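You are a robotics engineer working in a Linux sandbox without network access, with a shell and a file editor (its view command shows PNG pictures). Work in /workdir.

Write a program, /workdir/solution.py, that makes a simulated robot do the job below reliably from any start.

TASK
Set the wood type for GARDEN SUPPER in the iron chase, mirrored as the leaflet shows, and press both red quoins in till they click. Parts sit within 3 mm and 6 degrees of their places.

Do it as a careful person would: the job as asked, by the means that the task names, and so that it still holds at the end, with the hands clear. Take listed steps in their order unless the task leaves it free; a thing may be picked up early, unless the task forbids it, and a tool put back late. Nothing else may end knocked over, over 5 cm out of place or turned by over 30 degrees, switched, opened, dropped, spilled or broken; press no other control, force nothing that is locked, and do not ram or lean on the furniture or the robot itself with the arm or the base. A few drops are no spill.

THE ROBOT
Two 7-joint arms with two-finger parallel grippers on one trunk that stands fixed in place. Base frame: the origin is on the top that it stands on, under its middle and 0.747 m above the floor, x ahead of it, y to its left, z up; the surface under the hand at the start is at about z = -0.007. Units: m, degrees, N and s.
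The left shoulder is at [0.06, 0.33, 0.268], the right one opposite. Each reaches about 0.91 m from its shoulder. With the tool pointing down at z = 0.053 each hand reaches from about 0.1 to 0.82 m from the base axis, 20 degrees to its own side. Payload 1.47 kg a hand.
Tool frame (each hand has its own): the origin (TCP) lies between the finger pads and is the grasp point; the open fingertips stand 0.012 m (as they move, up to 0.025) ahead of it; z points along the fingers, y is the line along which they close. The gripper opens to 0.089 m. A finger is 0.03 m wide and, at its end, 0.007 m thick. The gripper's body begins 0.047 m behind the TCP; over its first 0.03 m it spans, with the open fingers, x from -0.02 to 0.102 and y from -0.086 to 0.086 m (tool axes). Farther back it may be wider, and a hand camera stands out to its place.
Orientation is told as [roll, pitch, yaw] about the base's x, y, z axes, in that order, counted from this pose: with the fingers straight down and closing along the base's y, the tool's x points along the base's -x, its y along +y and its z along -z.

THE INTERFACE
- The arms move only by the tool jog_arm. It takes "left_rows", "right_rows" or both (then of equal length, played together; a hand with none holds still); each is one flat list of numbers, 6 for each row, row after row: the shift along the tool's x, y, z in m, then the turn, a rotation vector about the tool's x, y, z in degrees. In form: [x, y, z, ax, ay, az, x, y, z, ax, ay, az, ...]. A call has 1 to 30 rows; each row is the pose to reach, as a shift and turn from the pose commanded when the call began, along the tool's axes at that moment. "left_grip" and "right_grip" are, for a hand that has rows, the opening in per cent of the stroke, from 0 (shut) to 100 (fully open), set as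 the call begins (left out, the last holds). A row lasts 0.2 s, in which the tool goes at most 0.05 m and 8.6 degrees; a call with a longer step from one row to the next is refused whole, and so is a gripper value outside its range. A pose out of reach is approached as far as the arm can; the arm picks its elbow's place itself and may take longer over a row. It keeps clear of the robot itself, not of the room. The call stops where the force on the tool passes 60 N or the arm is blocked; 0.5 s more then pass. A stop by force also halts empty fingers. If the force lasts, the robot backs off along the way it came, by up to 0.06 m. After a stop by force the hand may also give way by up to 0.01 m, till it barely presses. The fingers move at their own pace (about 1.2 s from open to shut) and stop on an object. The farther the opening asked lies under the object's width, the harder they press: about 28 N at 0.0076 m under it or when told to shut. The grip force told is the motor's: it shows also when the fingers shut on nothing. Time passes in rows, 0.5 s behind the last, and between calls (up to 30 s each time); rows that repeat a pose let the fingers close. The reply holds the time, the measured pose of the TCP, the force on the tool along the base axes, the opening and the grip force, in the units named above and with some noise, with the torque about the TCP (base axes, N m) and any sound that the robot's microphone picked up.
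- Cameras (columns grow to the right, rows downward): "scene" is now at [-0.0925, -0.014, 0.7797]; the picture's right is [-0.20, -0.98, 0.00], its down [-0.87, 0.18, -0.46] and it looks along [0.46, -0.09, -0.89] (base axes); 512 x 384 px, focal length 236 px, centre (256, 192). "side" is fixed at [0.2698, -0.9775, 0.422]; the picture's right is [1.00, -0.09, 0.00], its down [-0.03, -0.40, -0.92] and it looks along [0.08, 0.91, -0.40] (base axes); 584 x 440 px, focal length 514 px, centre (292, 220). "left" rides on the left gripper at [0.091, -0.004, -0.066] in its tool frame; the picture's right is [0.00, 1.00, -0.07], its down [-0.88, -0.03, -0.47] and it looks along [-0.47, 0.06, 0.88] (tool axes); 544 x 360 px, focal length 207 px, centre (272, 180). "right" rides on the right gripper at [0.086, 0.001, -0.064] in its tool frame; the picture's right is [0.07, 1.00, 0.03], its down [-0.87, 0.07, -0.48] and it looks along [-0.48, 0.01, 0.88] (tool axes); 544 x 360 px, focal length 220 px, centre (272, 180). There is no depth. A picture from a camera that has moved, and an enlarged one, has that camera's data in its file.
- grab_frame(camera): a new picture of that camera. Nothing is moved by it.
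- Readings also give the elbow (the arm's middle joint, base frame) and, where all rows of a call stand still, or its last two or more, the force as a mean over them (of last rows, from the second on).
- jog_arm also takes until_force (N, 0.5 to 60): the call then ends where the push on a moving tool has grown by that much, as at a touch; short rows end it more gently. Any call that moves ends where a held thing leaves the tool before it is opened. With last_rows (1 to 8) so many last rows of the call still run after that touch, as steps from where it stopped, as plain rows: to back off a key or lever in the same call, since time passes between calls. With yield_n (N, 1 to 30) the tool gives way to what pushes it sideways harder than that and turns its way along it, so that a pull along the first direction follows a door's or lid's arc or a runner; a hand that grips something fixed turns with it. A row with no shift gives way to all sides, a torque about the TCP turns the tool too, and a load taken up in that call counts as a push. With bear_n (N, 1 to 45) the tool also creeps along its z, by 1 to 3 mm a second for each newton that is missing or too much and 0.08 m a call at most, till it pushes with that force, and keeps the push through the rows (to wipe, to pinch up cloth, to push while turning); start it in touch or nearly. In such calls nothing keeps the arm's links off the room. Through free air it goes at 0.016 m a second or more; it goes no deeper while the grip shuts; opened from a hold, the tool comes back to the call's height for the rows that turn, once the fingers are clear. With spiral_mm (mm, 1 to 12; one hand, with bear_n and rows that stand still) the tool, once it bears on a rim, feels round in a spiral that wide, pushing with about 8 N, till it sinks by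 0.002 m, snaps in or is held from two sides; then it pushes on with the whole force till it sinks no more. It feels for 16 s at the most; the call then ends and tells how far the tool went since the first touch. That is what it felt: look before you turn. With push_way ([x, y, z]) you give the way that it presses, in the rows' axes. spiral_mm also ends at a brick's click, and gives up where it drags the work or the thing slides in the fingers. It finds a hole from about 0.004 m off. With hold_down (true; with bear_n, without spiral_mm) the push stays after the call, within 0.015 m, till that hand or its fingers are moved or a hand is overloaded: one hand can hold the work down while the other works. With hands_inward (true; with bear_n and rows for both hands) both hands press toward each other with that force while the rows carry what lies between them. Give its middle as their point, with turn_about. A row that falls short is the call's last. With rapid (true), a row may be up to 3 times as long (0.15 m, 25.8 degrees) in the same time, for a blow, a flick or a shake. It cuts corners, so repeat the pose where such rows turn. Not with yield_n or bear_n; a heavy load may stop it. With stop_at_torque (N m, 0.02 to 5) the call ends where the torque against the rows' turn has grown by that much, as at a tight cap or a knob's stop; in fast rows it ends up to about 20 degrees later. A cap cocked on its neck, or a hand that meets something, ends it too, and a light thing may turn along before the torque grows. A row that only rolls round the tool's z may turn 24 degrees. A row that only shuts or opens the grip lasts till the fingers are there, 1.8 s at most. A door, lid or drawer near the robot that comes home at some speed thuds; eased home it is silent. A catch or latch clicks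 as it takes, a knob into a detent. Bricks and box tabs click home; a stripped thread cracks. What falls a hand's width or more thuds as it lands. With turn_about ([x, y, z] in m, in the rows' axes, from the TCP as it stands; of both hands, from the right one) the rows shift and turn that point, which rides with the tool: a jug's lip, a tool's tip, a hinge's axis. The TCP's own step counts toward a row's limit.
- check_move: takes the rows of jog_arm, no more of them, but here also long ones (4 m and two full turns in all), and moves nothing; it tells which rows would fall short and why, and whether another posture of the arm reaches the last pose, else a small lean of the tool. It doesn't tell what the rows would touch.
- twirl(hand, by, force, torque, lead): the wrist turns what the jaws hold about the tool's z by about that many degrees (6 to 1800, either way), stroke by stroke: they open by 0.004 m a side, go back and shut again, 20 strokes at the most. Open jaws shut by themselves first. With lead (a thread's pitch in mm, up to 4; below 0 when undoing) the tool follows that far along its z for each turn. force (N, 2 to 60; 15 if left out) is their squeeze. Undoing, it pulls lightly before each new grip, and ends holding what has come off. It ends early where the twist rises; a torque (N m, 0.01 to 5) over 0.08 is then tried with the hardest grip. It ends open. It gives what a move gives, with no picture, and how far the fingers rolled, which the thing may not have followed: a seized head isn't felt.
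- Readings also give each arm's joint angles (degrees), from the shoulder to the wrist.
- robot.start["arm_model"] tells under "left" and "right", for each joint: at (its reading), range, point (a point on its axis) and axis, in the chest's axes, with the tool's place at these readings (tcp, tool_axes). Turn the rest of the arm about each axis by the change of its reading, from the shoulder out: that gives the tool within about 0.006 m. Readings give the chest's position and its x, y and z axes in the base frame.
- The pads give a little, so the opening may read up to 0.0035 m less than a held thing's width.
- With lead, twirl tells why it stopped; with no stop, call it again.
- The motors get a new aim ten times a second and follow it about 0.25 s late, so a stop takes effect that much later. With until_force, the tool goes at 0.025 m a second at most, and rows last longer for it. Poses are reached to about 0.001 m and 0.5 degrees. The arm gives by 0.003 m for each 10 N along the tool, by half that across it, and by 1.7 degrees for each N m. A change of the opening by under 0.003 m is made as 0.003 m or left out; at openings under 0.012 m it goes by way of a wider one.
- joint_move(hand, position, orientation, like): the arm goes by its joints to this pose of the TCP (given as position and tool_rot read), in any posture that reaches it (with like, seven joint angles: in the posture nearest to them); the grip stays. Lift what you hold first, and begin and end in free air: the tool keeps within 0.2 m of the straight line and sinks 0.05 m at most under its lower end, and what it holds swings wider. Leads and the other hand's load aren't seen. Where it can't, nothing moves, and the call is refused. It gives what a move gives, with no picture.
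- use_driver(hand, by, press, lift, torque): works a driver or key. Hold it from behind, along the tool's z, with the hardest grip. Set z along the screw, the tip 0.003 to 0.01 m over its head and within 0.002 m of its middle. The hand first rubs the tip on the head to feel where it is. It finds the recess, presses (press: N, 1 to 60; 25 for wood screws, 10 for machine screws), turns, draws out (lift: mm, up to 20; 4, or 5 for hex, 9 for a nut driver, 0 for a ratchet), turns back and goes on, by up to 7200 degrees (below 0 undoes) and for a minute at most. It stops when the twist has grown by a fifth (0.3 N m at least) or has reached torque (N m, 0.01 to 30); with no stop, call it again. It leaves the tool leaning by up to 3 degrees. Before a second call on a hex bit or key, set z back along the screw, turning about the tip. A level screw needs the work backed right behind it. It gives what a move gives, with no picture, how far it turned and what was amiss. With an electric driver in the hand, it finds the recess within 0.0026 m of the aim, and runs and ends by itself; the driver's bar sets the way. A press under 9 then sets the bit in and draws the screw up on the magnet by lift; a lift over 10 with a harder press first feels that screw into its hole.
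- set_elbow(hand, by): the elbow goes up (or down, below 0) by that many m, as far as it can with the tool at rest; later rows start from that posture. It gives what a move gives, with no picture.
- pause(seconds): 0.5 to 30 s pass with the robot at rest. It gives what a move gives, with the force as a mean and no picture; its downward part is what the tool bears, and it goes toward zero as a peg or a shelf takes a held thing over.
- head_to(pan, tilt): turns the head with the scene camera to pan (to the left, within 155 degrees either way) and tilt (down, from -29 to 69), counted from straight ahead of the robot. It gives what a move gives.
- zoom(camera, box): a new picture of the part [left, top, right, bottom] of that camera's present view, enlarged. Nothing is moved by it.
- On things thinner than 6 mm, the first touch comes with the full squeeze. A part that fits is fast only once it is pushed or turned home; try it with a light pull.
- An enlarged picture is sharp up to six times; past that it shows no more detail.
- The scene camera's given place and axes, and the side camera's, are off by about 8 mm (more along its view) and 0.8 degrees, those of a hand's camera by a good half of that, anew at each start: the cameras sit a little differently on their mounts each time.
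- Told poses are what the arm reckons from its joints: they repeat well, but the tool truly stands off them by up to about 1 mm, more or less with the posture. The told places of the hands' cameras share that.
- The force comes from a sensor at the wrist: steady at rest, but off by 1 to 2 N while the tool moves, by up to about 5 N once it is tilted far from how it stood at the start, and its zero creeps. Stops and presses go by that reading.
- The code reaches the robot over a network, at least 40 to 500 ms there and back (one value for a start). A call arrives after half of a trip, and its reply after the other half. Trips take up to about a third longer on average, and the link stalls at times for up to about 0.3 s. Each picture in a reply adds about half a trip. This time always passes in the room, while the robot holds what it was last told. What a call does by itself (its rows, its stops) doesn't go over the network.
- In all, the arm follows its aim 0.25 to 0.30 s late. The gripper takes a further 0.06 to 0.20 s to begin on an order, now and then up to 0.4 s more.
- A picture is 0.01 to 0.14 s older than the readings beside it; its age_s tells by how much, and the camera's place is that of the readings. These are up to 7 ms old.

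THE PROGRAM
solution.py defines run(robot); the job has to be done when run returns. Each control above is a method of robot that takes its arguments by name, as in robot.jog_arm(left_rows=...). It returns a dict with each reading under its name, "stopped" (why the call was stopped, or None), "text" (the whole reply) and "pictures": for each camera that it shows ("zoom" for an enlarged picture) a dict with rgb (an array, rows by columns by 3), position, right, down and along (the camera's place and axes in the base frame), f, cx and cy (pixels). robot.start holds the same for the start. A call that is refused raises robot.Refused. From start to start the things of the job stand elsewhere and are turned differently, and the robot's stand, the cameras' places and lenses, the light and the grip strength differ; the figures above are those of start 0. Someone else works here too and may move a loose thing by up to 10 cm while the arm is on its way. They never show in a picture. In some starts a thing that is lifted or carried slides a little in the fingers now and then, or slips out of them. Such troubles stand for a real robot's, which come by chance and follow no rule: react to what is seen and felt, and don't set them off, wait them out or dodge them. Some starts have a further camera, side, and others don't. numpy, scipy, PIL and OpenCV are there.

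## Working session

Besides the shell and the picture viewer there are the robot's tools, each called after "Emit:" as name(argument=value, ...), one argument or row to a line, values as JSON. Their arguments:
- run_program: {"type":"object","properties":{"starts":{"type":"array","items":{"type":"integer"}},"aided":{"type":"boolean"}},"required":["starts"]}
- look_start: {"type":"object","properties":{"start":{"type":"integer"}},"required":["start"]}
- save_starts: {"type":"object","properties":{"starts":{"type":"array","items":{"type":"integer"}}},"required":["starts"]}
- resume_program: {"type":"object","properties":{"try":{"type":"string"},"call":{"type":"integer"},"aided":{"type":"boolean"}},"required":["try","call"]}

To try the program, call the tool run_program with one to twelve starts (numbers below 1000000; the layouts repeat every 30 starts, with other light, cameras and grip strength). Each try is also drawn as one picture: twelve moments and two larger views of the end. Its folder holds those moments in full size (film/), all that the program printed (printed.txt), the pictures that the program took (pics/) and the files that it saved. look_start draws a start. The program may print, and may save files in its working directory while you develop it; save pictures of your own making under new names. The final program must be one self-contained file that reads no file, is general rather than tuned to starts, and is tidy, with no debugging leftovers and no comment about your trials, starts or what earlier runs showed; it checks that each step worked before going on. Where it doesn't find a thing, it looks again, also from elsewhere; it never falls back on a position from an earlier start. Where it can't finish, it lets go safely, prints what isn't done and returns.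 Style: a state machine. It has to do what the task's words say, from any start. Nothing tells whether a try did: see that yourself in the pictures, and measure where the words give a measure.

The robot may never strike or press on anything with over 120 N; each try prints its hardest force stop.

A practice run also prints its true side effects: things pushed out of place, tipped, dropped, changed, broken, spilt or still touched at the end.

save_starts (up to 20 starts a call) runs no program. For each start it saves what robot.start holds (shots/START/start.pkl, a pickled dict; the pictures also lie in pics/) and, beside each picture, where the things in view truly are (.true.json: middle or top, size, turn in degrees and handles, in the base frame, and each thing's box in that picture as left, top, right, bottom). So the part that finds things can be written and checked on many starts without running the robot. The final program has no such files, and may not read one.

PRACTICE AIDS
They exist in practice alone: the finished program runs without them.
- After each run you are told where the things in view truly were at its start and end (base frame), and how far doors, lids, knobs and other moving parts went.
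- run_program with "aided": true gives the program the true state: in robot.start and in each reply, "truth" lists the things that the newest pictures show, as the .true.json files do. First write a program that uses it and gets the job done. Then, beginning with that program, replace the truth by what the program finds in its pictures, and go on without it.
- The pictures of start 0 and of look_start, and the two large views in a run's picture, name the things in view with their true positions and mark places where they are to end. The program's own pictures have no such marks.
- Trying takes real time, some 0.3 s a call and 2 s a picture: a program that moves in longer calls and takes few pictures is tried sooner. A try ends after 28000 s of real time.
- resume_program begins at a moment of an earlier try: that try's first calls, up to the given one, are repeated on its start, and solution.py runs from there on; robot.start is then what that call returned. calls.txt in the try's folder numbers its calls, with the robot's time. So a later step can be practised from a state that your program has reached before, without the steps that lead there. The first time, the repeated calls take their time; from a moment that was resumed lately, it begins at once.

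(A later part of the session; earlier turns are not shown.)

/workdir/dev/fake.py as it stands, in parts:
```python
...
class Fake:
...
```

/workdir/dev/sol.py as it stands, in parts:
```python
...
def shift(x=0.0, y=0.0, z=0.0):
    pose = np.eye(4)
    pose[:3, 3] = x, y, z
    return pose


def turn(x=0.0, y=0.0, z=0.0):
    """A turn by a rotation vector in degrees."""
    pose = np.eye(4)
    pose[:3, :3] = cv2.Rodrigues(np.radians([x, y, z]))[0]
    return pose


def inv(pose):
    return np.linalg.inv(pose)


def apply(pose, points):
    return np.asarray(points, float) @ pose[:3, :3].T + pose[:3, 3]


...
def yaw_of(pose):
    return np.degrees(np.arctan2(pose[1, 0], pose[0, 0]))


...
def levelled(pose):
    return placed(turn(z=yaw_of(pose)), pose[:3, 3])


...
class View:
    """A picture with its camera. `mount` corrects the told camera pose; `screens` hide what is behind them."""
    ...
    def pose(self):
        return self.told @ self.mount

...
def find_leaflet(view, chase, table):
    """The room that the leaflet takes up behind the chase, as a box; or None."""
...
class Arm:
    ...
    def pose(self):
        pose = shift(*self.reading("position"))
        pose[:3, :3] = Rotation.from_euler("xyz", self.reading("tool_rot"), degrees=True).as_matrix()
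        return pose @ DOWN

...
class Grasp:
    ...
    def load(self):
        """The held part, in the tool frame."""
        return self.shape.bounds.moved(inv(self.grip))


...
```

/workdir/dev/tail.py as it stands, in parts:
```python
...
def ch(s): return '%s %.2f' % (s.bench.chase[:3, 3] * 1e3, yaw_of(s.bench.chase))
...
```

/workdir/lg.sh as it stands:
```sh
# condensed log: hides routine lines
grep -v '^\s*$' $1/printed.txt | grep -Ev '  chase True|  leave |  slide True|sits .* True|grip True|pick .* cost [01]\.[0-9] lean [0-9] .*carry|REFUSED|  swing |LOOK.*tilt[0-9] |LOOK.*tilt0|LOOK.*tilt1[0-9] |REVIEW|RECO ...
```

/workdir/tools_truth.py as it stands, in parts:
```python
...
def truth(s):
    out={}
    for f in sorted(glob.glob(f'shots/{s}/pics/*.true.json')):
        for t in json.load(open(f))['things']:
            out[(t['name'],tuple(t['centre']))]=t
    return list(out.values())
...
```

```bash
cd /workdir; sed -n 1,330p src/h_job.py
```

```text
# ---------------------------------------------------------------- the job

MOST_ATTEMPTS = 14                      # at one slot
TOUCH = {"step": 1 * MM, "until_force": 2.5}
LOWER = {"step": 3 * MM, "until_force": 4}
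RELEASE = 3.6 * MM                      # by which the fingers open inside the chase
SIDE_GAP = 3.5 * MM                     # that a part keeps from its neighbours on its way down
CALIBRATION_VIEWS = ((90, 0.17, 0, 0), (90, 0.24, 25, 0.08), (180, 0.24, 0, 0.12), (180, 0.24, 0, -0.12),
                     (-90, 0.17, 0, 0), (-90, 0.24, 25, -0.08))  # turn, height, lean, shift sideways


class CannotFinish(Exception):
    """The job can't go on."""


class Slipped(Exception):
    """The held part has left the fingers."""


class Job:
    """A state machine: each state is a method that returns the next state, or None at the end."""

    def __init__(self, robot):
        self.link = Link(robot)
        self.arms = [Arm(self.link, name) for name in ("left", "right")]
        self.bench = Bench(self.arms)
        self.scene = self.overview = None
        self.slot = self.part = self.grasp = None
        self.holding = False
        self.failed_grasps = []
        self.searches = iter(())
        self.reviews = 0

    def run(self):
        state = self.prepare
        try:
            while state:
                try:
                    state = state()
                except Slipped:
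                    state = self.recover
        except (CannotFinish, self.link.robot.Refused) as reason:
            print(f"Stopped: {reason}")
            self.let_go()
        self.bench.park_all()
        self.report()

    # ------------------------------------------------------------ states: getting to know the bench

    def prepare(self):
        """Finds the chase and its size, and calibrates the cameras on it."""
        bench = self.bench
        bench.park_all()
        self.link.call("head_to", pan=0, tilt=62)
        self.scene = Camera(self.link, "scene")
        bench.chase = self.spot_chase()
        leaflet = find_leaflet(self.scene.whole(), bench.chase, bench.table)
        bench.set_backdrop(leaflet)
        sizes = [self.calibrate_hand(arm) for arm in self.arms]
        bench.chase_shape = ChaseShape(float(np.mean(sizes)))
        bench.table = bench.chase[2, 3] - bench.chase_shape.floor
        bench.slots = lay_out(bench.scale)
        bench.park_all()
        self.calibrate_scene()
        if leaflet:
            view = self.scene.close_up(leaflet.grown(0.04).corners())
            bench.set_backdrop(find_leaflet(view, bench.chase, bench.table) or leaflet)
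        self.survey()
        return self.choose

    def choose(self):
        """Picks the next slot and the likeliest sighting of a part for it."""
        slot = next((slot for slot in self.bench.slots if slot.filled is None), None)
        if slot is None:
            return self.review
        if slot is not self.slot:
            self.slot, self.failed_grasps, self.searches = slot, [], self.ways_to_search()
        self.part = best_of(part for part in self.bench.loose if part.kind == slot.kind)
        return self.inspect if self.part else self.search

    def search(self):
        """Looks for a missing part in the next way that is left."""
        way = next(self.searches, None)
        if way is None:
            raise CannotFinish(f"no part found for {self.slot}")
        way()
        return self.choose

    def inspect(self):
        """Takes a close look at the part from two sides, and decides how to take it."""
        bench, expected = self.bench, self.part
        self.part = self.look_closely(expected)
        if self.part is None or self.part.kind != self.slot.kind:
            return self.choose
        self.slot.attempts += 1
        if self.slot.attempts > MOST_ATTEMPTS:
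            raise CannotFinish(f"too many attempts at {self.slot}")
        self.grasp = choose_grasp(bench, self.part, self.slot, self.failed_grasps)
        return self.pick if self.grasp else self.make_room

    def make_room(self):
        """Moves away the nearest neighbour of a part that can't be taken."""
        bench = self.bench
        others = [part for part in bench.loose if part is not self.part and part.credible]
        for other in sorted(others, key=lambda other: other.box.distance(self.part.pose[:3, 3]))[:3]:
            other = self.look_closely(other)
            if other is None:
                return self.choose
            grasps = feasible_grasps(bench, other, moving_grasps(other), self.slot, self.failed_grasps)
            if grasps:
                self.part, self.grasp = other, grasps[0]
                return self.pick
        raise CannotFinish(f"no way to take the part for {self.slot}")

    # ------------------------------------------------------------ states: handling

    def pick(self):
        grasp, arm = self.grasp, self.grasp.arm
        tool, above = grasp.tool, grasp.tool @ shift(z=-0.05)
        if not (self.bench.travel(arm, above) and arm.reaches(tool)):
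            self.failed_grasps.append((arm, tool))
            return self.inspect
        arm.set_opening(grasp.opening)
        arm.move(tool, step=5 * MM, until_force=4)
        if norm(arm.pose[:3, 3] - tool[:3, 3]) < 2.5 * MM:
            arm.set_opening(grasp.width - 10 * MM)
            self.holding = arm.squeezes and abs(arm.opening - grasp.width) < 3.5 * MM
        if not self.holding:
            self.failed_grasps.append((arm, tool))
            arm.set_opening(grasp.opening)
            arm.move(above)
            arm.set_opening(STROKE)
            return self.inspect
        self.bench.loose.remove(self.part)
        self.link.slipped = False
        arm.move(shift(z=0.02) @ arm.aim @ shift(z=-0.025), step=0.015)
        self.check_hold()
        return self.carry if grasp.rest is None else self.put_aside

    def carry(self):
        """Brings the part over its slot, and sees how it sits in the fingers and where the chase is."""
        grasp, arm = self.grasp, self.grasp.arm
        arrived = self.bench.travel(arm, self.tool_at(SIDE_GAP, -SIDE_GAP, 0.036), grasp.load)
        self.check_hold()
        if not arrived:
            self.failed_grasps.append((arm, grasp.tool))
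            return self.put_aside
        if not self.measure_grip():
            return self.put_aside
        before = self.bench.chase
        if not self.track_chase(arm) or apart(before, self.bench.chase) > 0.01:
            return self.put_aside
        return {"strip": self.set_strip, "quoin": self.set_quoin}.get(self.slot.kind, self.set_block)

    def put_aside(self):
        """Puts the held part down on a free spot, to take it anew from there."""
        grasp, arm = self.grasp, self.grasp.arm
        if grasp.rest is None:
            grasp.rest = np.eye(4)
        for pose in itertools.islice(resting_places(self.bench, grasp, self.overview), 6):
            tool = pose @ grasp.grip
            arrived = self.bench.travel(arm, shift(z=0.035) @ tool, grasp.load) and arm.reaches(tool)
            self.check_hold()
            if arrived:
                arm.move(shift(z=8 * MM) @ tool, **LOWER) or arm.move(shift(z=-6 * MM) @ tool, **TOUCH)
                self.check_hold()
                self.part = Part(grasp.shape, arm.pose @ inv(grasp.grip), 1.0, grasp.part.faced)
                self.bench.loose.append(self.part)
                self.release(12 * MM)
                return self.inspect
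        raise CannotFinish("no free spot to put a part down")

    def recover(self):
        """Looks for a part that has slipped out, under the hand."""
        arm, self.holding = self.grasp.arm, False
        pose = arm.pose @ inv(self.grasp.grip)
        arm.move(shift(z=0.04) @ arm.aim)
        arm.set_opening(STROKE)
        self.part = Part(self.grasp.shape, placed(pose, (*pose[:2, 3], self.bench.table + 0.015)), 1.0)
        return self.inspect

    def set_block(self):
        """Lowers a block beside its place and slides it up to its neighbour; a row's last one slides over the wall."""
        slot, arm = self.slot, self.grasp.arm
        low = max(1.2 * MM, slot.rim + 1 * MM - self.fingertips()[:, 2].min())
        height = self.bench.chase_shape.height + 2.5 * MM if slot.ends_row else low
        gap = -SIDE_GAP if slot.row else -2 * MM
        if not self.lower(SIDE_GAP, gap, height):
            return self.back_out
        x = self.slide_left(gap, max(height, self.held_offset()[2] + 0.3 * MM))
        if x is None:
            return self.back_out
        for ease in (0.9 * MM, 0.2 * MM, 1.6 * MM):
            arm.move(self.tool_at(x + ease * (1 if slot.ends_row else 0.5), gap, height))
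            if not slot.ends_row or self.lower(x + ease, gap, low):
                return self.leave_part()
        return self.back_out

    def set_strip(self):
        """Dips one end of a strip in and up to the wall, then lowers the other, a finger's room off the row."""
        slot, arm, wall = self.slot, self.grasp.arm, self.bench.chase_shape.height
        by_wall = slot.row == len(ROWS) - 2
        gap = -16.3 * MM * self.bench.scale if by_wall else -RIB_THICKNESS - 2 * SIDE_GAP
        low = wall + 0.8 * MM - self.fingertips()[:, 2].min() if by_wall else 1 * MM
        if not self.lower(2 * SIDE_GAP, gap, wall, pitch=-5):
            return self.back_out
        x = self.slide_left(gap, wall, pitch=-5, doubt=5 * MM)
        if x is None:
            return self.back_out
        for ease in (1.1 * MM, 0.4 * MM, 1.8 * MM):
            arm.move(self.tool_at(x + ease, gap, wall, -5))
            stopped = arm.move(self.tool_at(x + ease, gap, max(low, 4 * MM)), self.tool_at(x + ease, gap, low), **TOUCH)
            self.check_hold()
            if not stopped or self.held_offset()[2] < wall - 3.5 * MM:
                return self.leave_part()
        return self.back_out

    def set_quoin(self):
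        """Lowers a quoin between the last strip and the wall, and pushes it as hard as the grip allows."""
        arm, heard = self.grasp.arm, len(self.link.sounds)
        for y in np.array([0.6, -0.3, 1.5, -1.2, 2.4]) * MM:
            arm.move(self.tool_at(0, y, self.slot.rim + 4 * MM), **LOWER)
            if self.lower(0, y, 4 * MM):
                break
            arm.move(shift(z=3 * MM) @ arm.aim)
        else:
            return self.back_out
        arm.move(self.tool_at(0, y, -8 * MM), step=1 * MM, until_force=14)
        self.check_hold()
        arm.move(shift(z=-0.5 * MM) @ arm.pose)
        self.slot.clicked = self.clicked_since(heard)
        return self.leave_part()

    def back_out(self):
        """Lifts a part that would not go in, and checks what is set so far."""
        arm = self.grasp.arm
        arm.move(shift(z=0.035) @ arm.aim, step=0.01)
        self.check_hold()
        return self.put_aside

    def check_part(self):
        """Sees that the part stands where it was left."""
        slot, bench = self.slot, self.bench
        view = self.grasp.arm.camera.close_up(slot.shape.bounds.grown(0.015).moved(bench.chase @ slot.filled).corners())
        if not self.sits(slot, [view], slot.filled) and not self.sits(slot, self.views_of(slot), slot.filled):
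            self.part = Part(slot.shape, bench.chase @ slot.filled, 1.0)
            slot.filled = None
            return self.inspect
        if slot.kind == "quoin":
            return self.choose if slot.clicked else self.press_quoin
        if slot.kind == "strip" or (slot.ends_row and slot.row == len(ROWS) - 3):
            return self.close_up_row
        return self.choose

    def close_up_row(self):
        """Pushes the newest row, and all behind it, up to the far wall, and sees that it is there."""
        bench = self.bench
        row = loose = [slot for slot in bench.slots if slot.row == self.slot.row]
        for _ in range(3):
            for pair in zip(row[::2], row[1::2] or row):
                if any(slot in loose for slot in pair):
                    self.push(pair)
            self.grasp.arm.set_opening(STROKE)
            for slot in bench.slots[:bench.slots.index(row[0])]:
                slot.filled = slot.pose
            views = self.views_of(*row)
            loose = [slot for slot in row if not self.sits(slot, views, slot.pose)]
            if not loose:
                return self.choose
        raise CannotFinish(f"{loose[0]} can't be pushed home")

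    def press_quoin(self):
        """Presses on the quoin with the shut fingers till it clicks."""
        slot, arm = self.slot, self.grasp.arm
        for force in (25, 47, 52):
            heard, top = len(self.link.sounds), apply(slot.pose, (0, -2 * MM, slot.shape.half[2]))
            tool = self.point_at(arm, top + (0, 0, 8 * MM))
            arm.move(shift(z=-12 * MM) @ tool, **TOUCH)
            arm.move(shift(z=-20 * MM) @ arm.aim, step=1 * MM, until_force=force)
            arm.move(shift(z=0.03) @ tool, step=0.01)
            if self.clicked_since(heard):
                slot.clicked = True
                break
        arm.set_opening(STROKE)
        return self.choose

    def review(self):
        """Looks over the finished forme."""
        for row in range(len(ROWS)):
            slots = [slot for slot in self.bench.slots if slot.row == row]
            views = self.views_of(*slots)
            for slot in slots:
                if not self.sits(slot, views, slot.pose):
                    slot.filled = None
        return None

    # ------------------------------------------------------------ looking

    def spot_chase(self):
        """The chase's rough pose, from the scene camera."""
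        level = self.bench.table + 3 * MM
        for x, y in itertools.product((0.32, 0.2, 0.45), (0, -0.15, 0.15, -0.3, 0.3)):
            view = self.scene.close_up(Box(shift(x, y), (0.18, 0.22, 0)).corners())
            pose = find_chase(view, self.bench.chase_shape, level, self.bench.contents())
            if pose is not None:
                return placed(levelled(pose), view.on_level(view.project(pose[:3, 3]), level))
        raise CannotFinish("the chase was not found")

    def calibrate_hand(self, arm):
        """Sets the mount of a hand's camera and the chase's pose from views of the chase; returns its size."""
        bench = self.bench
        for _ in range(3):
            views = []
            for yaw, height, lean, aside in CALIBRATION_VIEWS:
                pose = turn(z=yaw_of(bench.chase) + 90 + yaw) @ DOWN @ turn(y=lean)
                camera = pose @ arm.camera.on_carrier
                eye = bench.chase[:3, 3] + camera[:3, 2] * (0.7, 0.7, 1) * height / camera[2, 2] + pose[:3, 1] * aside
                pose = placed(pose, eye - camera[:3, 3])
                if bench.clearance(pose, hand_spheres(arm.opening), bench.fixtures) > 0.03 and bench.travel(arm, pose):
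                    views.append(arm.camera.close_up(Box(bench.chase, (0.115, 0.115, 0.01)).corners()))
            found = calibrate(views, bench.chase_shape, bench.chase[2, 3])
            if found and found[2] > 0.7:
                bench.chase, size, _, arm.camera.mount = found
                return size
            bench.park_all()
            bench.chase = self.spot_chase()
        raise CannotFinish(f"the {arm.name} camera does not show the chase clearly")
```

```bash
cd /workdir; sed -n 331,600p src/h_job.py
```

```text
    def calibrate_scene(self):
        bench = self.bench
        view = self.scene.close_up(Box(bench.chase, (0.13, 0.13, 0)).corners())
        seen = find_chase(view, bench.chase_shape, bench.chase[2, 3])
        if seen is not None:
            view.mount = inv(view.told) @ shift(*(bench.chase - seen)[:3, 3]) @ view.told
            fit_edges([view], bench.chase_shape, bench.chase, 3 * MM, (0, 0, 0, 0, 0, 0.2, 0, 8, 8, 12, 0.8, 0.8, 0.8))
            self.scene.mount = view.mount

    def track_chase(self, arm):
        """Updates the chase's pose from the hand's camera; returns whether it was seen."""
        bench = self.bench
        view = arm.camera.close_up(bench.chase_shape.bounds.grown(0.01).moved(bench.chase).corners())
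        view.screens.append(self.grasp.load.grown(2 * MM).moved(arm.pose))
        screens = [box.grown(1.5 * MM).moved(bench.chase) for box in bench.contents()]
        pose, share = fit_edges([view], bench.chase_shape, bench.chase, 2 * MM, (2, 2, 0.3, 0, 0, 1), screens)
        if share < 0.5:
            pose = find_chase(view, bench.chase_shape, bench.chase[2, 3], bench.contents())
        if pose is not None:
            bench.chase = levelled(pose)
        return pose is not None

    def note(self, parts):
        """Enters sightings of loose parts in place of older ones; returns those that can be real."""
        bench = self.bench
        parts = [part for part in parts if part.box.corners()[:, 2].min() > bench.table - 0.012 and not any(
            box.distance(part.pose[:3, 3]) < 0 for box in bench.forme() + bench.fixtures
            + [bench.chase_shape.plate.grown(3 * MM).moved(bench.chase)])]
        bench.loose = parts + [old for old in bench.loose if not any(old.coincides(new) for new in parts)]
        return parts

    def survey(self):
        """Looks over the whole bench with the scene camera."""
        bench, parts = self.bench, []
        bench.park_all()
        self.overview = self.scene.close_up(Box(shift(0.33), (0.22, 0.5, 0)).corners())
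        for x, y in itertools.product((0.07, 0.27, 0.48), (0.4, 0.16, -0.08, -0.32, -0.54)):
            parts += find_parts([self.scene.close_up(Box(shift(x, y), (0.135, 0.17, 0)).corners())], bench.table, bench.scale)
        self.note(distinct(parts))

    def ways_to_search(self):
        """First what the arms hide from the scene camera, then that camera again, then all the bench by hand."""
        hidden = [arm.shoulder[:2] + (x, y * arm.side) for x, y in ((0.14, 0), (0.1, 0.15), (0.04, -0.14)) for arm in self.arms]
        everywhere = list(itertools.product((0.15, 0.31, 0.47), np.arange(-0.54, 0.5, 0.16)))
        for point in hidden:
            yield partial(self.look_around, point)
        yield self.survey
        for point in everywhere:
            yield partial(self.look_around, point)
        for point in everywhere * (self.slot.kind in GLYPHS):
            yield partial(self.look_for_tumbled, self.slot.shape, point)

    def look_around(self, point):
        """Looks down on the surroundings of a point with a hand's camera."""
        bench = self.bench
        spot = Box(shift(*point[:2], bench.table), (0.02, 0.02, 0))
        view = bench.look(bench.arms_for(spot.pose[:3, 3]), spot, (0, 0, 0.28), 0.15)
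        found = find_parts([view], bench.table, bench.scale) if view else []
        return self.note([part for part in found if part.credible])

    def view_pair(self, box, margin):
        """Two close-ups of a box, from either side of its x axis."""
        across, arms = levelled(box.pose)[:3, 1] * 0.06, self.bench.arms_for(box.pose[:3, 3])
        sides = sorted((across, -across), key=lambda way: norm(box.pose[:3, 3] + way - arms[0].pose[:3, 3]))
        views = [self.bench.look(arms, box, way + (0, 0, 0.17), margin) for way in sides]
        return [view for view in views if view]

    def look_closely(self, expected):
        """The part at or near a sighting, as two close views show it; None if nothing is there."""
        bench = self.bench
        for _ in range(2):
            bench.loose = [part for part in bench.loose if part is not expected]
            views = self.view_pair(expected.box, 0.04)
            strips = [expected.pose] * (expected.kind == "strip")
            for ground in self.grounds_near(expected.pose) if len(views) == 2 else ():
                near = [part for part in self.note(find_parts(views, ground, bench.scale, strips))
                        if apart(part.pose, expected.pose) < (0.05 if part.kind == expected.kind else 0.012)]
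                if near:
                    return self.turn_up(min(near, key=lambda part: apart(part.pose, expected.pose)))
            moved = best_of(part for part in self.look_around(expected.pose[:3, 3]) if part.kind == expected.kind)
            if moved is None:
                break
            expected = moved
        if expected.shape.relief and expected.credible:
            return self.look_for_tumbled(expected.shape, expected.pose[:3, 3])
        return None

    def grounds_near(self, pose):
        """The levels on which a part near that pose can lie."""
        bench = self.bench
        near = bench.chase_shape.bounds.moved(bench.chase).distance(pose[:3, 3]) < 0.02
        return [bench.table] + [bench.chase[2, 3] + height for height in (0, 10 * MM, 20 * MM)] * int(near)

    def side_views(self, pose, margin):
        """Slanting views of a place from four sides."""
        spot = Box(levelled(pose), (0.02, 0.02, 0))
        for quarter in range(4):
            way = apply(turn(z=yaw_of(pose) + 90 + 90 * quarter), (0.13, 0, 0.15))
            view = self.bench.look(self.bench.arms_for(pose[:3, 3]), spot, way, margin)
            if view:
                yield view

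    def turn_up(self, part):
        """Settles on which face a part lies, and squares it up if it is all but level."""
        if not part.faced:
            faces = [part.pose @ turn(x=angle) for angle in (0, 90, 180, 270)]
            views = list(self.side_views(part.pose, 0.04))
            seen = best_of(fit_part(views, part.shape, face, 2.5 * MM, (3, 3, 3, 5, 5, 5))
                           for face in faces if any(stripe_seen(view, part.shape, face) for view in views))
            part.pose, part.faced = (seen.pose, True) if seen else (min(faces, key=lambda face: face[2, 2]), False)
        frame = resting_frames(part.pose)[0]
        lying = part.box.reframed(frame)
        if 2 * abs(lying.pose[2, :2]) @ lying.half[:2] < 4.2 * MM:
            part.pose = levelled(part.pose @ frame) @ inv(frame)
        return part

    def look_for_tumbled(self, shape, point):
        bench, pose = self.bench, shift(*point[:2], self.bench.table + 0.012)
        views = list(self.side_views(pose, 0.09))
        grounds = sorted({*self.grounds_near(pose), bench.table + 6 * MM})
        part = find_tumbled(views, [shape], point, 0.08, grounds, bench.things()[1:]) if len(views) > 1 else None
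        return next(iter(self.note([part] * bool(part))), None)

    def views_of(self, *slots):
        corners = np.vstack([slot.shape.bounds.moved(slot.pose).corners() for slot in slots])
        return self.view_pair(Box.between(corners.min(axis=0), corners.max(axis=0)).moved(self.bench.chase), 0.012)

    def sits(self, slot, views, where):
        """Whether the views show a slot's part at that pose in the chase."""
        bench = self.bench
        if not views:
            return False
        loose = (3, 3, 2, 4 * (slot.kind != "strip"), 4, 4) if len(views) > 1 else (3, 3, 0, 0, 0, 4)
        screens = [box.grown(-0.5 * MM) for box in bench.forme(without=slot)]
        seen = fit_part(views, slot.shape, bench.chase @ where, 2.5 * MM, loose, screens)
        pose = inv(bench.chase) @ seen.pose
        if (seen.score < (0.6 if slot.shape.relief else 0.4) or norm((pose - where)[:3, 3]) > 3 * MM
                or angle_between(pose, where) > 6):
            return False
        slot.filled = placed(where, (*pose[:2, 3], where[2, 3]))
        return True

    def measure_grip(self):
        """Sees how the part sits in the fingers; returns whether it can be set from that grip."""
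        grasp, arm, slot = self.grasp, self.grasp.arm, self.slot
        view = arm.camera.close_up(grasp.load.grown(0.012).moved(arm.pose).corners())
        view.told, view.screens = inv(arm.pose) @ view.told, finger_screens(arm.opening)
        good, seen = (0.8 if grasp.shape.relief else 0.75), None
        for x, z, pitch in sorted(grid((0, -4, 4, -8, 8), (0, -3, 3), (0, -8, 8)), key=norm):
            guess = shift(x * MM, 0, z * MM + 0.02) @ turn(y=pitch) @ shift(z=-0.02) @ inv(grasp.grip)
            seen = best_of([seen, fit_part([view], grasp.shape, guess, 3 * MM, (4, 1, 3, 1, 6, 1))])
            if seen.score > good:
                break
        if seen.score < good - 0.2:
            return False
        grasp.grip = inv(seen.pose)
        tips = self.fingertips()
        overhang = slot.column > 0 and slot.shape.relief and tips[:, 0].min() < 0.5 * MM - slot.shape.half[0]
        too_deep = tips[:, 2].min() < slot.rim - {"strip": 6.5 * MM, "quoin": 2 * MM}.get(slot.kind, 2.5 * MM)
        return not overhang and not too_deep and grasp.grip[2, 2] < -np.cos(np.radians(10))

    # ------------------------------------------------------------ moving in the chase

    def tool_at(self, x, y, z, pitch=0.0):
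        """The tool's pose that holds the part that far off its slot."""
        return self.bench.chase @ shift(x, y, z) @ self.slot.pose @ turn(y=pitch) @ self.grasp.grip

    def held_offset(self):
        """How far the held part is off its slot."""
        return (inv(self.bench.chase) @ self.grasp.arm.pose @ inv(self.grasp.grip) - self.slot.pose)[:3, 3]

    def fingertips(self):
        """The corners of the fingertips, from the middle of the held part's foot."""
        grasp = self.grasp
        corners = grid((-FINGER_HALF_WIDTH, FINGER_HALF_WIDTH), (-grasp.width / 2, grasp.width / 2), [tip_length(grasp.width)])
        return apply(grasp.grip, corners) + (0, 0, grasp.shape.half[2])

    def check_hold(self):
        arm = self.grasp.arm
        if self.link.slipped or not arm.squeezes or arm.opening < self.grasp.width - 4 * MM:
            raise Slipped

    def lower(self, x, y, z, pitch=0.0):
        """Lowers the held part straight down to that offset from its slot; returns whether it got there."""
        arm = self.grasp.arm
        arm.move(self.tool_at(x, y, self.held_offset()[2], pitch), self.tool_at(x, y, z, pitch), **LOWER)
        self.check_hold()
        return self.held_offset()[2] < z + 2.5 * MM

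    def slide_left(self, y, z, pitch=0.0, doubt=1.2 * MM):
        """Slides the held part left till it touches; returns its offset there, or None if that is no likely place."""
        arm = self.grasp.arm
        for lift in (0, 1.2 * MM):
            touched = arm.move(self.tool_at(-5 * MM - doubt, y, z + lift, pitch), **TOUCH)
            self.check_hold()
            x = self.held_offset()[0]
            if x < doubt:
                return x if touched else None
            arm.move(self.tool_at(x + 1 * MM, y, z + 1.2 * MM, pitch))
        return None

    def release(self, by):
        """Opens the fingers by that much and draws the hand back."""
        arm, self.holding = self.grasp.arm, False
        arm.set_opening(arm.opening + by)
        arm.move(arm.aim @ shift(z=-0.02), shift(z=0.02) @ arm.aim @ shift(z=-0.03), step=0.008)
        arm.set_opening(STROKE)

    def leave_part(self):
        self.slot.filled = shift(*self.held_offset()[:2]) @ self.slot.pose
        self.release(RELEASE)
        return self.check_part

    def point_at(self, arm, point):
        """Brings the nearly shut fingertips over a point of the chase, broad side to the rows; returns the pose there."""
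        poses = [self.bench.chase @ shift(*point) @ turn(z=yaw) @ DOWN @ shift(z=-tip_length(0.002)) for yaw in (0, 180)]
        if arm.opening > 5 * MM:
            arm.set_opening(2 * MM)
        for pose in sorted(poses, key=lambda pose: angle_between(pose, arm.pose)):
            if self.bench.travel(arm, placed(pose, (*pose[:2, 3], self.bench.chase[2, 3] + 0.06))):
                return pose
        raise CannotFinish("the hand does not get over the chase")

    def push(self, slots):
        """Pushes the parts of these slots away from the seats with a fingertip, till they resist."""
        bench, arm = self.bench, self.grasp.arm
        behind = slots[0].shape.half[1] + 1 * MM + (TIP_THICKNESS if slots[0].kind == "strip" else RIB_THICKNESS)
        x = np.mean([slot.filled[0, 3] for slot in slots])
        start = min(slot.filled[1, 3] for slot in slots) - 4 * MM
        tool = self.point_at(arm, (x, start - behind, 7 * MM))
        arm.move(shift(z=7 * MM) @ tool, **LOWER) or arm.move(tool, step=1 * MM, until_force=1.5)
        way = bench.chase[:3, 1]
        arm.move(shift(*way * (slots[0].pose[1, 3] - start - 2 * MM)) @ arm.aim, step=2 * MM, until_force=5)
        arm.move(shift(*way * 9 * MM) @ arm.aim, step=1 * MM, until_force=3)
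        back = shift(*way * -4 * MM) @ arm.aim
        arm.move(back, shift(z=0.04) @ back, step=0.01)

    def clicked_since(self, count):
        """Whether the last telling sound since so many were heard was a catch taking."""
        telling = re.findall("snap|click|pop", " ".join(self.link.sounds[count:]))
        return bool(telling) and telling[-1] != "pop"

    # ------------------------------------------------------------ ending

    def let_go(self):
        """Puts down what is held."""
        if self.holding:
            try:
                self.put_aside()
            except Slipped:
                pass
            except CannotFinish:
                self.grasp.arm.move(shift(z=-0.15) @ self.grasp.arm.aim, **LOWER)
                self.release(RELEASE)

    def report(self):
        slots = self.bench.slots
        undone = [f"{slot} is not in its place" for slot in slots if slot.filled is None]
        undone += [f"{slot} has not clicked" for slot in slots if slot.kind == "quoin" and not slot.clicked]
        if undone or not slots:
            print("Not done: " + ("; ".join(undone) or "no type is set"))
        else:
            print("Done: the type is set and both quoins have clicked.")


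def run(robot):
    Job(robot).run()
```

```bash
cd /workdir; ls runs | tail -12; for s in 2; do sh lg.sh runs/020_start$s 170 | grep -v SHORT | head -70; done; grep survey runs/020_start2/printed.txt | cut -c1-900
```

```text
015_start0
016_start0
017_start1
018_start0
018_start1
019_start1
020_start13
020_start15
020_start16
020_start2
020_start27
020_start5
260|480   pick right cost 2.3 lean 30 open 7.0 w 31.2/31.3 -> put_aside
382|683   pick right cost 0.8 lean 13 open 7.0 w 31.2/31.3 -> carry
427|758   pick right cost 1.9 lean 18 open 7.0 w 31.2/31.3 -> carry
450|803   pick left cost 1.7 lean 30 open 7.0 w 27.2/27.2 -> put_aside
540|961   around [615.9 191.9   8.8] ['strip 0.70 [701 125   7]']
548|976   around [700.9 125.4   6.6] []
548|976 LOOK strip (row 6, place 1) -> None
551|988   STOP joint_move stopped (left hand): the arm was blocked; the commanded pose is now the measured one
554|994   STOP joint_move stopped (left hand): the arm was blocked; the commanded pose is now the measured one
557|998   STOP joint_move stopped (left hand): the force on the tool passed its limit at 117 N (the readings are from after the stop); the commanded pose is now the measu
557|998   NOGO left [499.5 568.3  81.2] [ -33.9   16.4    0.1  120.2   31.9   54.2 -124.9] [ -39.3   21.8    0.   116.4   37.7   53.7 -125.3]
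558|999   STOP joint_move stopped (left hand): the arm was blocked (hand on something outside); the commanded pose is now the measured one
561|1004   STOP joint_move stopped (left hand): the arm was blocked; the commanded pose is now the measured one
564|1009   STOP joint_move stopped (left hand): the arm was blocked; the commanded pose is now the measured one
564|1009   NOGO left [499.5 568.3  81.2] [ -33.2   15.3    0.7  121.9   32.7   52.9 -123.7] [ -39.3   21.8    0.   116.4   37.7   53.7 -125.3]
565|1010   STOP joint_move stopped (left hand): the arm was blocked; the commanded pose is now the measured one
568|1016   STOP joint_move stopped (left hand): the force on the tool passed its limit at 184 N (the readings are from after the stop); the commanded pose is now the meas
571|1020   STOP joint_move stopped (left hand): the arm was blocked; the commanded pose is now the measured one
571|1020   NOGO left [521.3 576.9  81.2] [ -30.6   24.6    0.2  104.1   20.3   69.5 -139.7] [ -37.8   34.1    0.    95.2   24.6   71.8 -140. ]
572|1022   STOP joint_move stopped (left hand): the arm was blocked; the commanded pose is now the measured one
578|1030   around [579.  503.    8.5] []
578|1030 LOOK strip (row 6, place 1) -> None
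580|1035   around [199.8 330. ] ['quoin 1.00 [469 312  13]', 'P 0.71 [493 319  11] yaw']
583|1046   around [ 200. -330.] ['quoin 0.97 [ 463 -182   ', 'strip 0.86 [ 368 -303   ']
629|1131   pick left cost 1.1 lean 0 open 7.0 w 18.8/19.1 -> put_aside
659|1175   PRESS_QUOIN
664|1188   HEARD heard: snap
690|1232   PRESS_QUOIN
700|1256   HEARD heard: snap
Done: the type is set and both quoins have clicked.
real 1356 cpu 164 set 20
52|50 survey strip 1.00 (143,-157); quoin 1.00 (466,313); quoin 0.98 (467,-179); strip 0.91 (406,-294); A 0.91 (234,-125); U 0.90 (105,241); leaf 0.90 (133,83); P 0.89 (448,176); R 0.88 (335,307); daisy 0.88 (93,-254); N 0.87 (431,248); D 0.87 (211,88); S 0.87 (321,207); E 0.84 (505,253); G 0.83 (514,-68); leaf 0.82 (463,-317); R 0.81 (346,146); P 0.79 (524,-302); E 0.78 (321,-483); strip 0.72 (616,192); strip 0.68 (579,503) leaflet [584.2 -89.2  -1.6]
```

```bash
cd /workdir; cat dev/fake.py; cat mont.py | head -30; ls shots | head -50; ls shots/2 shots/2/pics; python3 -c "
import json
for t in json.load(open('shots/2/pics/000_scene.true.json')): print(t)
" | cut -c1-250 | head -30
```

```text
import pickle, sys, numpy as np
sys.path.insert(0, '/workdir/dev')
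from sol import *
np.set_printoptions(precision=3, suppress=True, linewidth=200)
class Fake:
    class Refused(Exception): pass
    def __init__(s, n): s.start = pickle.load(open('/workdir/shots/%d/start.pkl' % n, 'rb'))
    def grab_frame(s, camera): return dict(s.start, text='')
def arms(n=0):
    link = Link(Fake(n)); return link, [Arm(link, k) for k in ('left', 'right')]
def load_run(path):
    M = pickle.load(open(path + '/meta.pkl', 'rb'))
    def view(i):
        m = M['views'][i]
        return View(dict(m['pic'], rgb=cv2.imread(path + '/v%04d.png' % i)[:, :, ::-1]), m['mount'], [Box(*s) for s in m['screens']])
    return M, view
def draw(v, parts, color=(0, 255, 0)):
    im = np.clip(v.rgb[:, :, ::-1], 0, 255).astype(np.uint8).copy()
    for p in parts:
        for q in v.project(apply(p.pose, p.shape.outline(apply(inv(p.pose), v.eye), False)[0])): cv2.circle(im, (int(q[0] + .5), int(q[1] + .5)), 0, color, -1)
    return im
import sys,cv2,numpy as np
def mont(files,out,cols=2,scale=1):
    ims=[cv2.imread(f) if isinstance(f,str) else f for f in files]
    h=max(i.shape[0] for i in ims);w=max(i.shape[1] for i in ims)
    rows=(len(ims)+cols-1)//cols
    M=np.zeros((rows*h,cols*w,3),np.uint8)
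    for k,i in enumerate(ims):
        if i.ndim==2: i=cv2.cvtColor(i,cv2.COLOR_GRAY2BGR)
        M[(k//cols)*h:(k//cols)*h+i.shape[0],(k%cols)*w:(k%cols)*w+i.shape[1]]=i
    if scale!=1: M=cv2.resize(M,None,fx=scale,fy=scale,interpolation=cv2.INTER_CUBIC if scale>1 else cv2.INTER_AREA)
    cv2.imwrite(out,M)
if __name__=='__main__':
    mont(sys.argv[4:],sys.argv[1],int(sys.argv[2]),float(sys.argv[3]))
0
1
10
1000
11
12
13
14
15
16
17
18
19
2
20
21
22
23
24
25
26
27
28
29
3
30
31
32
4
5
5003
6
60
61
7
8
9
999990
shots/2:
pics
start.pkl

shots/2/pics:
000_left.json
000_left.png
000_left.true.json
000_right.json
000_right.png
000_right.true.json
000_scene.json
000_scene.png
000_scene.true.json
000_side.json
000_side.png
000_side.true.json
time_s
things
```

```bash
cd /workdir; cat tools_truth.py | head -30; python3 -c "
import json
for t in json.load(open('shots/2/pics/000_scene.true.json'))['things']: print({k:v for k,v in t.items() if k not in ('box',)})
" | cut -c1-200 | head -30
```

```text
import json,glob,sys
def truth(s):
    out={}
    for f in sorted(glob.glob(f'shots/{s}/pics/*.true.json')):
        for t in json.load(open(f))['things']:
            out[(t['name'],tuple(t['centre']))]=t
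    return list(out.values())
if __name__=='__main__':
    for s in range(30):
        T=truth(s)
        print('start',s,len(T), len(glob.glob(f'shots/{s}/pics/*.true.json')))
        for t in sorted(T,key=lambda t:t['name']):
            if len(sys.argv)>1 and s>int(sys.argv[1]): continue
            print('   ',t['name'],t['centre'],t['size'],t['yaw'],t['tilt'],t['foot_top_z'], {k:v for k,v in t.items() if k not in ('name','centre','size','yaw','tilt','foot_top_z','box')})
{'name': 'iron chase', 'centre': [0.372, -0.066, 0.009], 'size': [0.178, 0.178, 0.02], 'yaw': -85.0, 'tilt': 0, 'foot_top_z': [-0.001, 0.019]}
{'name': 'letter g block', 'centre': [0.515, -0.069, 0.011], 'size': [0.025, 0.031, 0.024], 'yaw': 27.0, 'tilt': 0, 'foot_top_z': [-0.001, 0.023]}
{'name': 'letter a block', 'centre': [0.234, -0.126, 0.011], 'size': [0.026, 0.031, 0.024], 'yaw': 31.0, 'tilt': 0, 'foot_top_z': [-0.001, 0.023]}
{'name': 'letter r block', 'centre': [0.333, 0.305, 0.018], 'size': [0.024, 0.031, 0.024], 'yaw': -83.0, 'tilt': 0, 'foot_top_z': [0.005, 0.03]}
{'name': 'letter d block', 'centre': [0.211, 0.088, 0.011], 'size': [0.025, 0.031, 0.024], 'yaw': -117.0, 'tilt': 0, 'foot_top_z': [-0.001, 0.023]}
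{'name': 'letter e block', 'centre': [0.319, -0.481, 0.015], 'size': [0.021, 0.031, 0.024], 'yaw': 143.0, 'tilt': 13, 'foot_top_z': [-0.001, 0.031]}
{'name': 'letter n block', 'centre': [0.428, 0.246, 0.018], 'size': [0.026, 0.031, 0.024], 'yaw': -42.0, 'tilt': 0, 'foot_top_z': [0.005, 0.03]}
{'name': 'spacing strip', 'centre': [0.367, -0.303, 0.012], 'size': [0.146, 0.015, 0.013], 'yaw': 84.0, 'tilt': 0, 'foot_top_z': [0.005, 0.018]}
{'name': 'leaf block', 'centre': [0.46, -0.317, 0.018], 'size': [0.057, 0.021, 0.024], 'yaw': 80.0, 'tilt': 0, 'foot_top_z': [0.005, 0.03]}
{'name': 'daisy block', 'centre': [0.092, -0.255, 0.011], 'size': [0.031, 0.021, 0.024], 'yaw': -14.0, 'tilt': 0, 'foot_top_z': [-0.001, 0.023]}
{'name': 'leaf block', 'centre': [0.132, 0.082, 0.011], 'size': [0.057, 0.021, 0.024], 'yaw': 59.0, 'tilt': 0, 'foot_top_z': [-0.001, 0.023]}
{'name': 'spacing strip', 'centre': [0.143, -0.157, 0.005], 'size': [0.146, 0.015, 0.013], 'yaw': 66.0, 'tilt': 0, 'foot_top_z': [-0.001, 0.012]}
{'name': 'letter s block', 'centre': [0.318, 0.204, 0.018], 'size': [0.023, 0.031, 0.024], 'yaw': -79.0, 'tilt': 0, 'foot_top_z': [0.005, 0.03]}
{'name': 'letter u block', 'centre': [0.105, 0.241, 0.011], 'size': [0.027, 0.031, 0.024], 'yaw': -165.0, 'tilt': 0, 'foot_top_z': [-0.001, 0.023]}
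{'name': 'letter p block', 'centre': [0.521, -0.301, 0.014], 'size': [0.025, 0.031, 0.024], 'yaw': 172.0, 'tilt': 18, 'foot_top_z': [-0.001, 0.03]}
{'name': 'letter p block', 'centre': [0.444, 0.174, 0.018], 'size': [0.025, 0.031, 0.024], 'yaw': 56.0, 'tilt': 0, 'foot_top_z': [0.005, 0.03]}
```

```bash
cd /workdir; python3 mont.py /tmp/m.png 4 0.9 $(for s in 2 4 6 10 12 14 17 18 20 21 25 28; do echo shots/$s/pics/000_scene.png; done)
```

```text
(no output)
```

View /tmp/m.png

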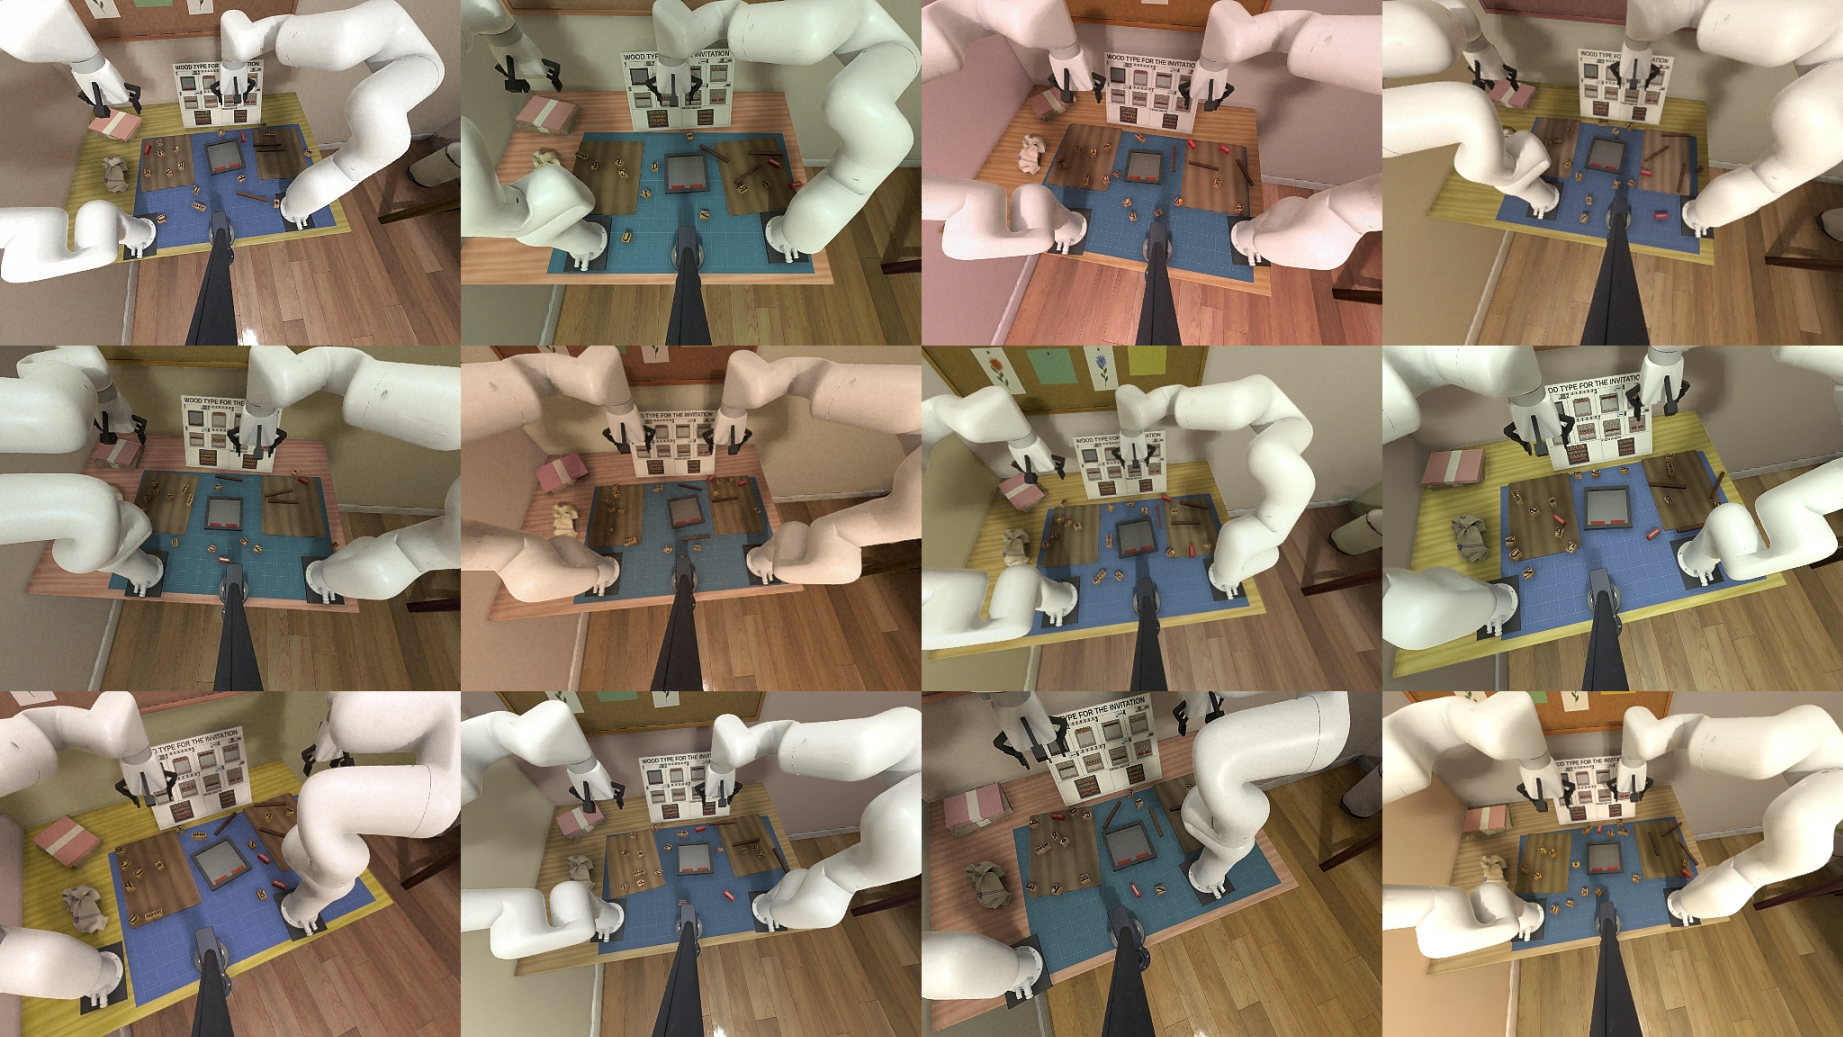

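```bash
cd /workdir; cat > /tmp/t.py <<'E'
import sys; sys.path.insert(0,'/workdir/dev'); sys.path.insert(0,'/workdir')
from fake import *
from tools_truth import truth
for s in range(30):
    T=truth(s); ch=[t for t in T if 'chase' in t['name']][0]
    c=np.array(ch['centre']); chase=shift(*c)@turn(z=ch['yaw'])
    st=Fake(s).start
    v=View(st['pictures']['scene'])
    L=find_leaflet(v,chase,ch['foot_top_z'][0])
    P=np.array([t['centre'] for t in T if t is not ch])
    d=P-c
    out='%2d chase %s rel x %.0f..%.0f y %.0f..%.0f'%(s,(c[:2]*1e3).round(),*(1e3*np.array([d[:,0].min(),d[:,0].max(),d[:,1].min(),d[:,1].max()])))
    if L:
        foot=levelled(L.pose@shift(-L.half[0],0,L.half[2]))
        d=apply(inv(foot),P); cc=apply(inv(foot),c)
        out+=' | leaf yaw %.0f size %.2f chase %s x %.0f..%.0f y %.0f..%.0f'%(yaw_of(foot),L.half[1]/.21,(cc[:2]*1e3).round(),*(1e3*np.array([d[:,0].min(),d[:,0].max(),d[:,1].min(),d[:,1].max()])))
    print(out)
E
python3 /tmp/t.py
```

```text
 0 chase [337. -85.] rel x -227..190 y -358..409 | leaf yaw -2 size 1.04 chase [-256.   -3.] x -488..-58 y -359..405
 1 chase [348. -13.] rel x -156..150 y -283..381 | leaf yaw 3 size 0.84 chase [-241.  -47.] x -388..-79 y -325..327
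 2 chase [372. -66.] rel x -280..149 y -415..371 | leaf yaw -5 size 1.00 chase [-201.   -5.] x -494..-32 y -424..361
 3 chase [297.   3.] rel x -182..187 y -237..388 | leaf yaw 4 size 1.00 chase [-231.   -4.] x -409..-58 y -245..378
 4 chase [310.  -4.] rel x -242..165 y -327..441 | leaf yaw 2 size 1.00 chase [-216.  -12.] x -452..-52 y -341..429
 5 chase [317.  17.] rel x -248..188 y -387..393 | leaf yaw -3 size 0.85 chase [-259.   46.] x -492..-72 y -337..441
 6 chase [340.  71.] rel x -223..151 y -377..372 | leaf yaw -7 size 1.04 chase [-230.  -12.] x -454..-83 y -407..359
 7 chase [342. -39.] rel x -287..152 y -455..284 | leaf yaw 2 size 1.00 chase [-178.   17.] x -459..-27 y -438..299
 8 chase [340.  -9.] rel x -219..199 y -407..396 | leaf yaw -3 size 1.00 chase [-231.   -1.] x -452..-19 y -412..393
 9 chase [315. -71.] rel x -220..236 y -425..352 | leaf yaw -6 size 0.83 chase [-229.   46.] x -469..-19 y -393..418
10 chase [304.  88.] rel x -312..185 y -440..364 | leaf yaw -1 size 1.03 chase [-242.   36.] x -555..-58 y -405..399
11 chase [266. -18.] rel x -168..185 y -267..386 | leaf yaw 7 size 1.00 chase [-248.  -18.] x -427..-34 y -299..374
12 chase [321.  49.] rel x -165..229 y -443..353 | leaf yaw -4 size 1.00 chase [-249.    1.] x -416..2 y -450..353
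13 chase [323.   2.] rel x -223..173 y -307..409 | leaf yaw -1 size 0.95 chase [-249.  -19.] x -469..-74 y -328..390
14 chase [326. -19.] rel x -239..176 y -345..380 | leaf yaw -2 size 1.04 chase [-236.  -61.] x -475..-52 y -407..321
15 chase [283. -52.] rel x -200..189 y -423..414 | leaf yaw -1 size 1.00 chase [-247.   -9.] x -444..-55 y -431..402
16 chase [321.  90.] rel x -259..194 y -383..374 | leaf yaw 1 size 1.01 chase [-250.   28.] x -508..-55 y -357..403
17 chase [286.  15.] rel x -169..236 y -315..404 | leaf yaw -1 size 1.03 chase [-257.  -26.] x -427..-25 y -342..378
18 chase [320. -78.] rel x -186..159 y -399..355 | leaf yaw -0 size 0.86 chase [-233.   82.] x -421..-74 y -318..437
19 chase [302.  13.] rel x -248..191 y -373..378 | leaf yaw -4 size 1.00 chase [-229.  -11.] x -487..-44 y -374..368
20 chase [ 322. -125.] rel x -223..213 y -392..344 | leaf yaw 4 size 1.00 chase [-250.   26.] x -493..-56 y -366..373
21 chase [317. -40.] rel x -214..195 y -311..326 | leaf yaw 5 size 1.02 chase [-241.   23.] x -449..-40 y -287..345
22 chase [320. -24.] rel x -143..245 y -409..424 | leaf yaw -7 size 1.00 chase [-238.  -24.] x -371..-33 y -422..403
23 chase [327. -55.] rel x -186..230 y -276..396 | leaf yaw -2 size 0.90 chase [-189.  -21.] x -373..29 y -296..377
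24 chase [261.   6.] rel x -227..235 y -365..396 | leaf yaw -5 size 0.99 chase [-243.  -32.] x -483..-33 y -389..358
25 chase [ 295. -136.] rel x -210..242 y -407..291 | leaf yaw -6 size 1.00 chase [-262.   18.] x -468..-45 y -398..327
26 chase [322.  29.] rel x -157..181 y -375..366 | leaf yaw 5 size 1.00 chase [-240.   -3.] x -389..-68 y -382..367
27 chase [ 274. -101.] rel x -175..222 y -381..355 | leaf yaw -2 size 1.01 chase [-241.   30.] x -429..-30 y -348..378
28 chase [321.  -6.] rel x -237..207 y -426..314 | leaf yaw 2 size 1.01 chase [-224.  -10.] x -455..-20 y -435..306
29 chase [ 328. -159.] rel x -172..161 y -437..348 | leaf yaw 7 size 1.00 chase [-231.   33.] x -385..-47 y -411..398
```

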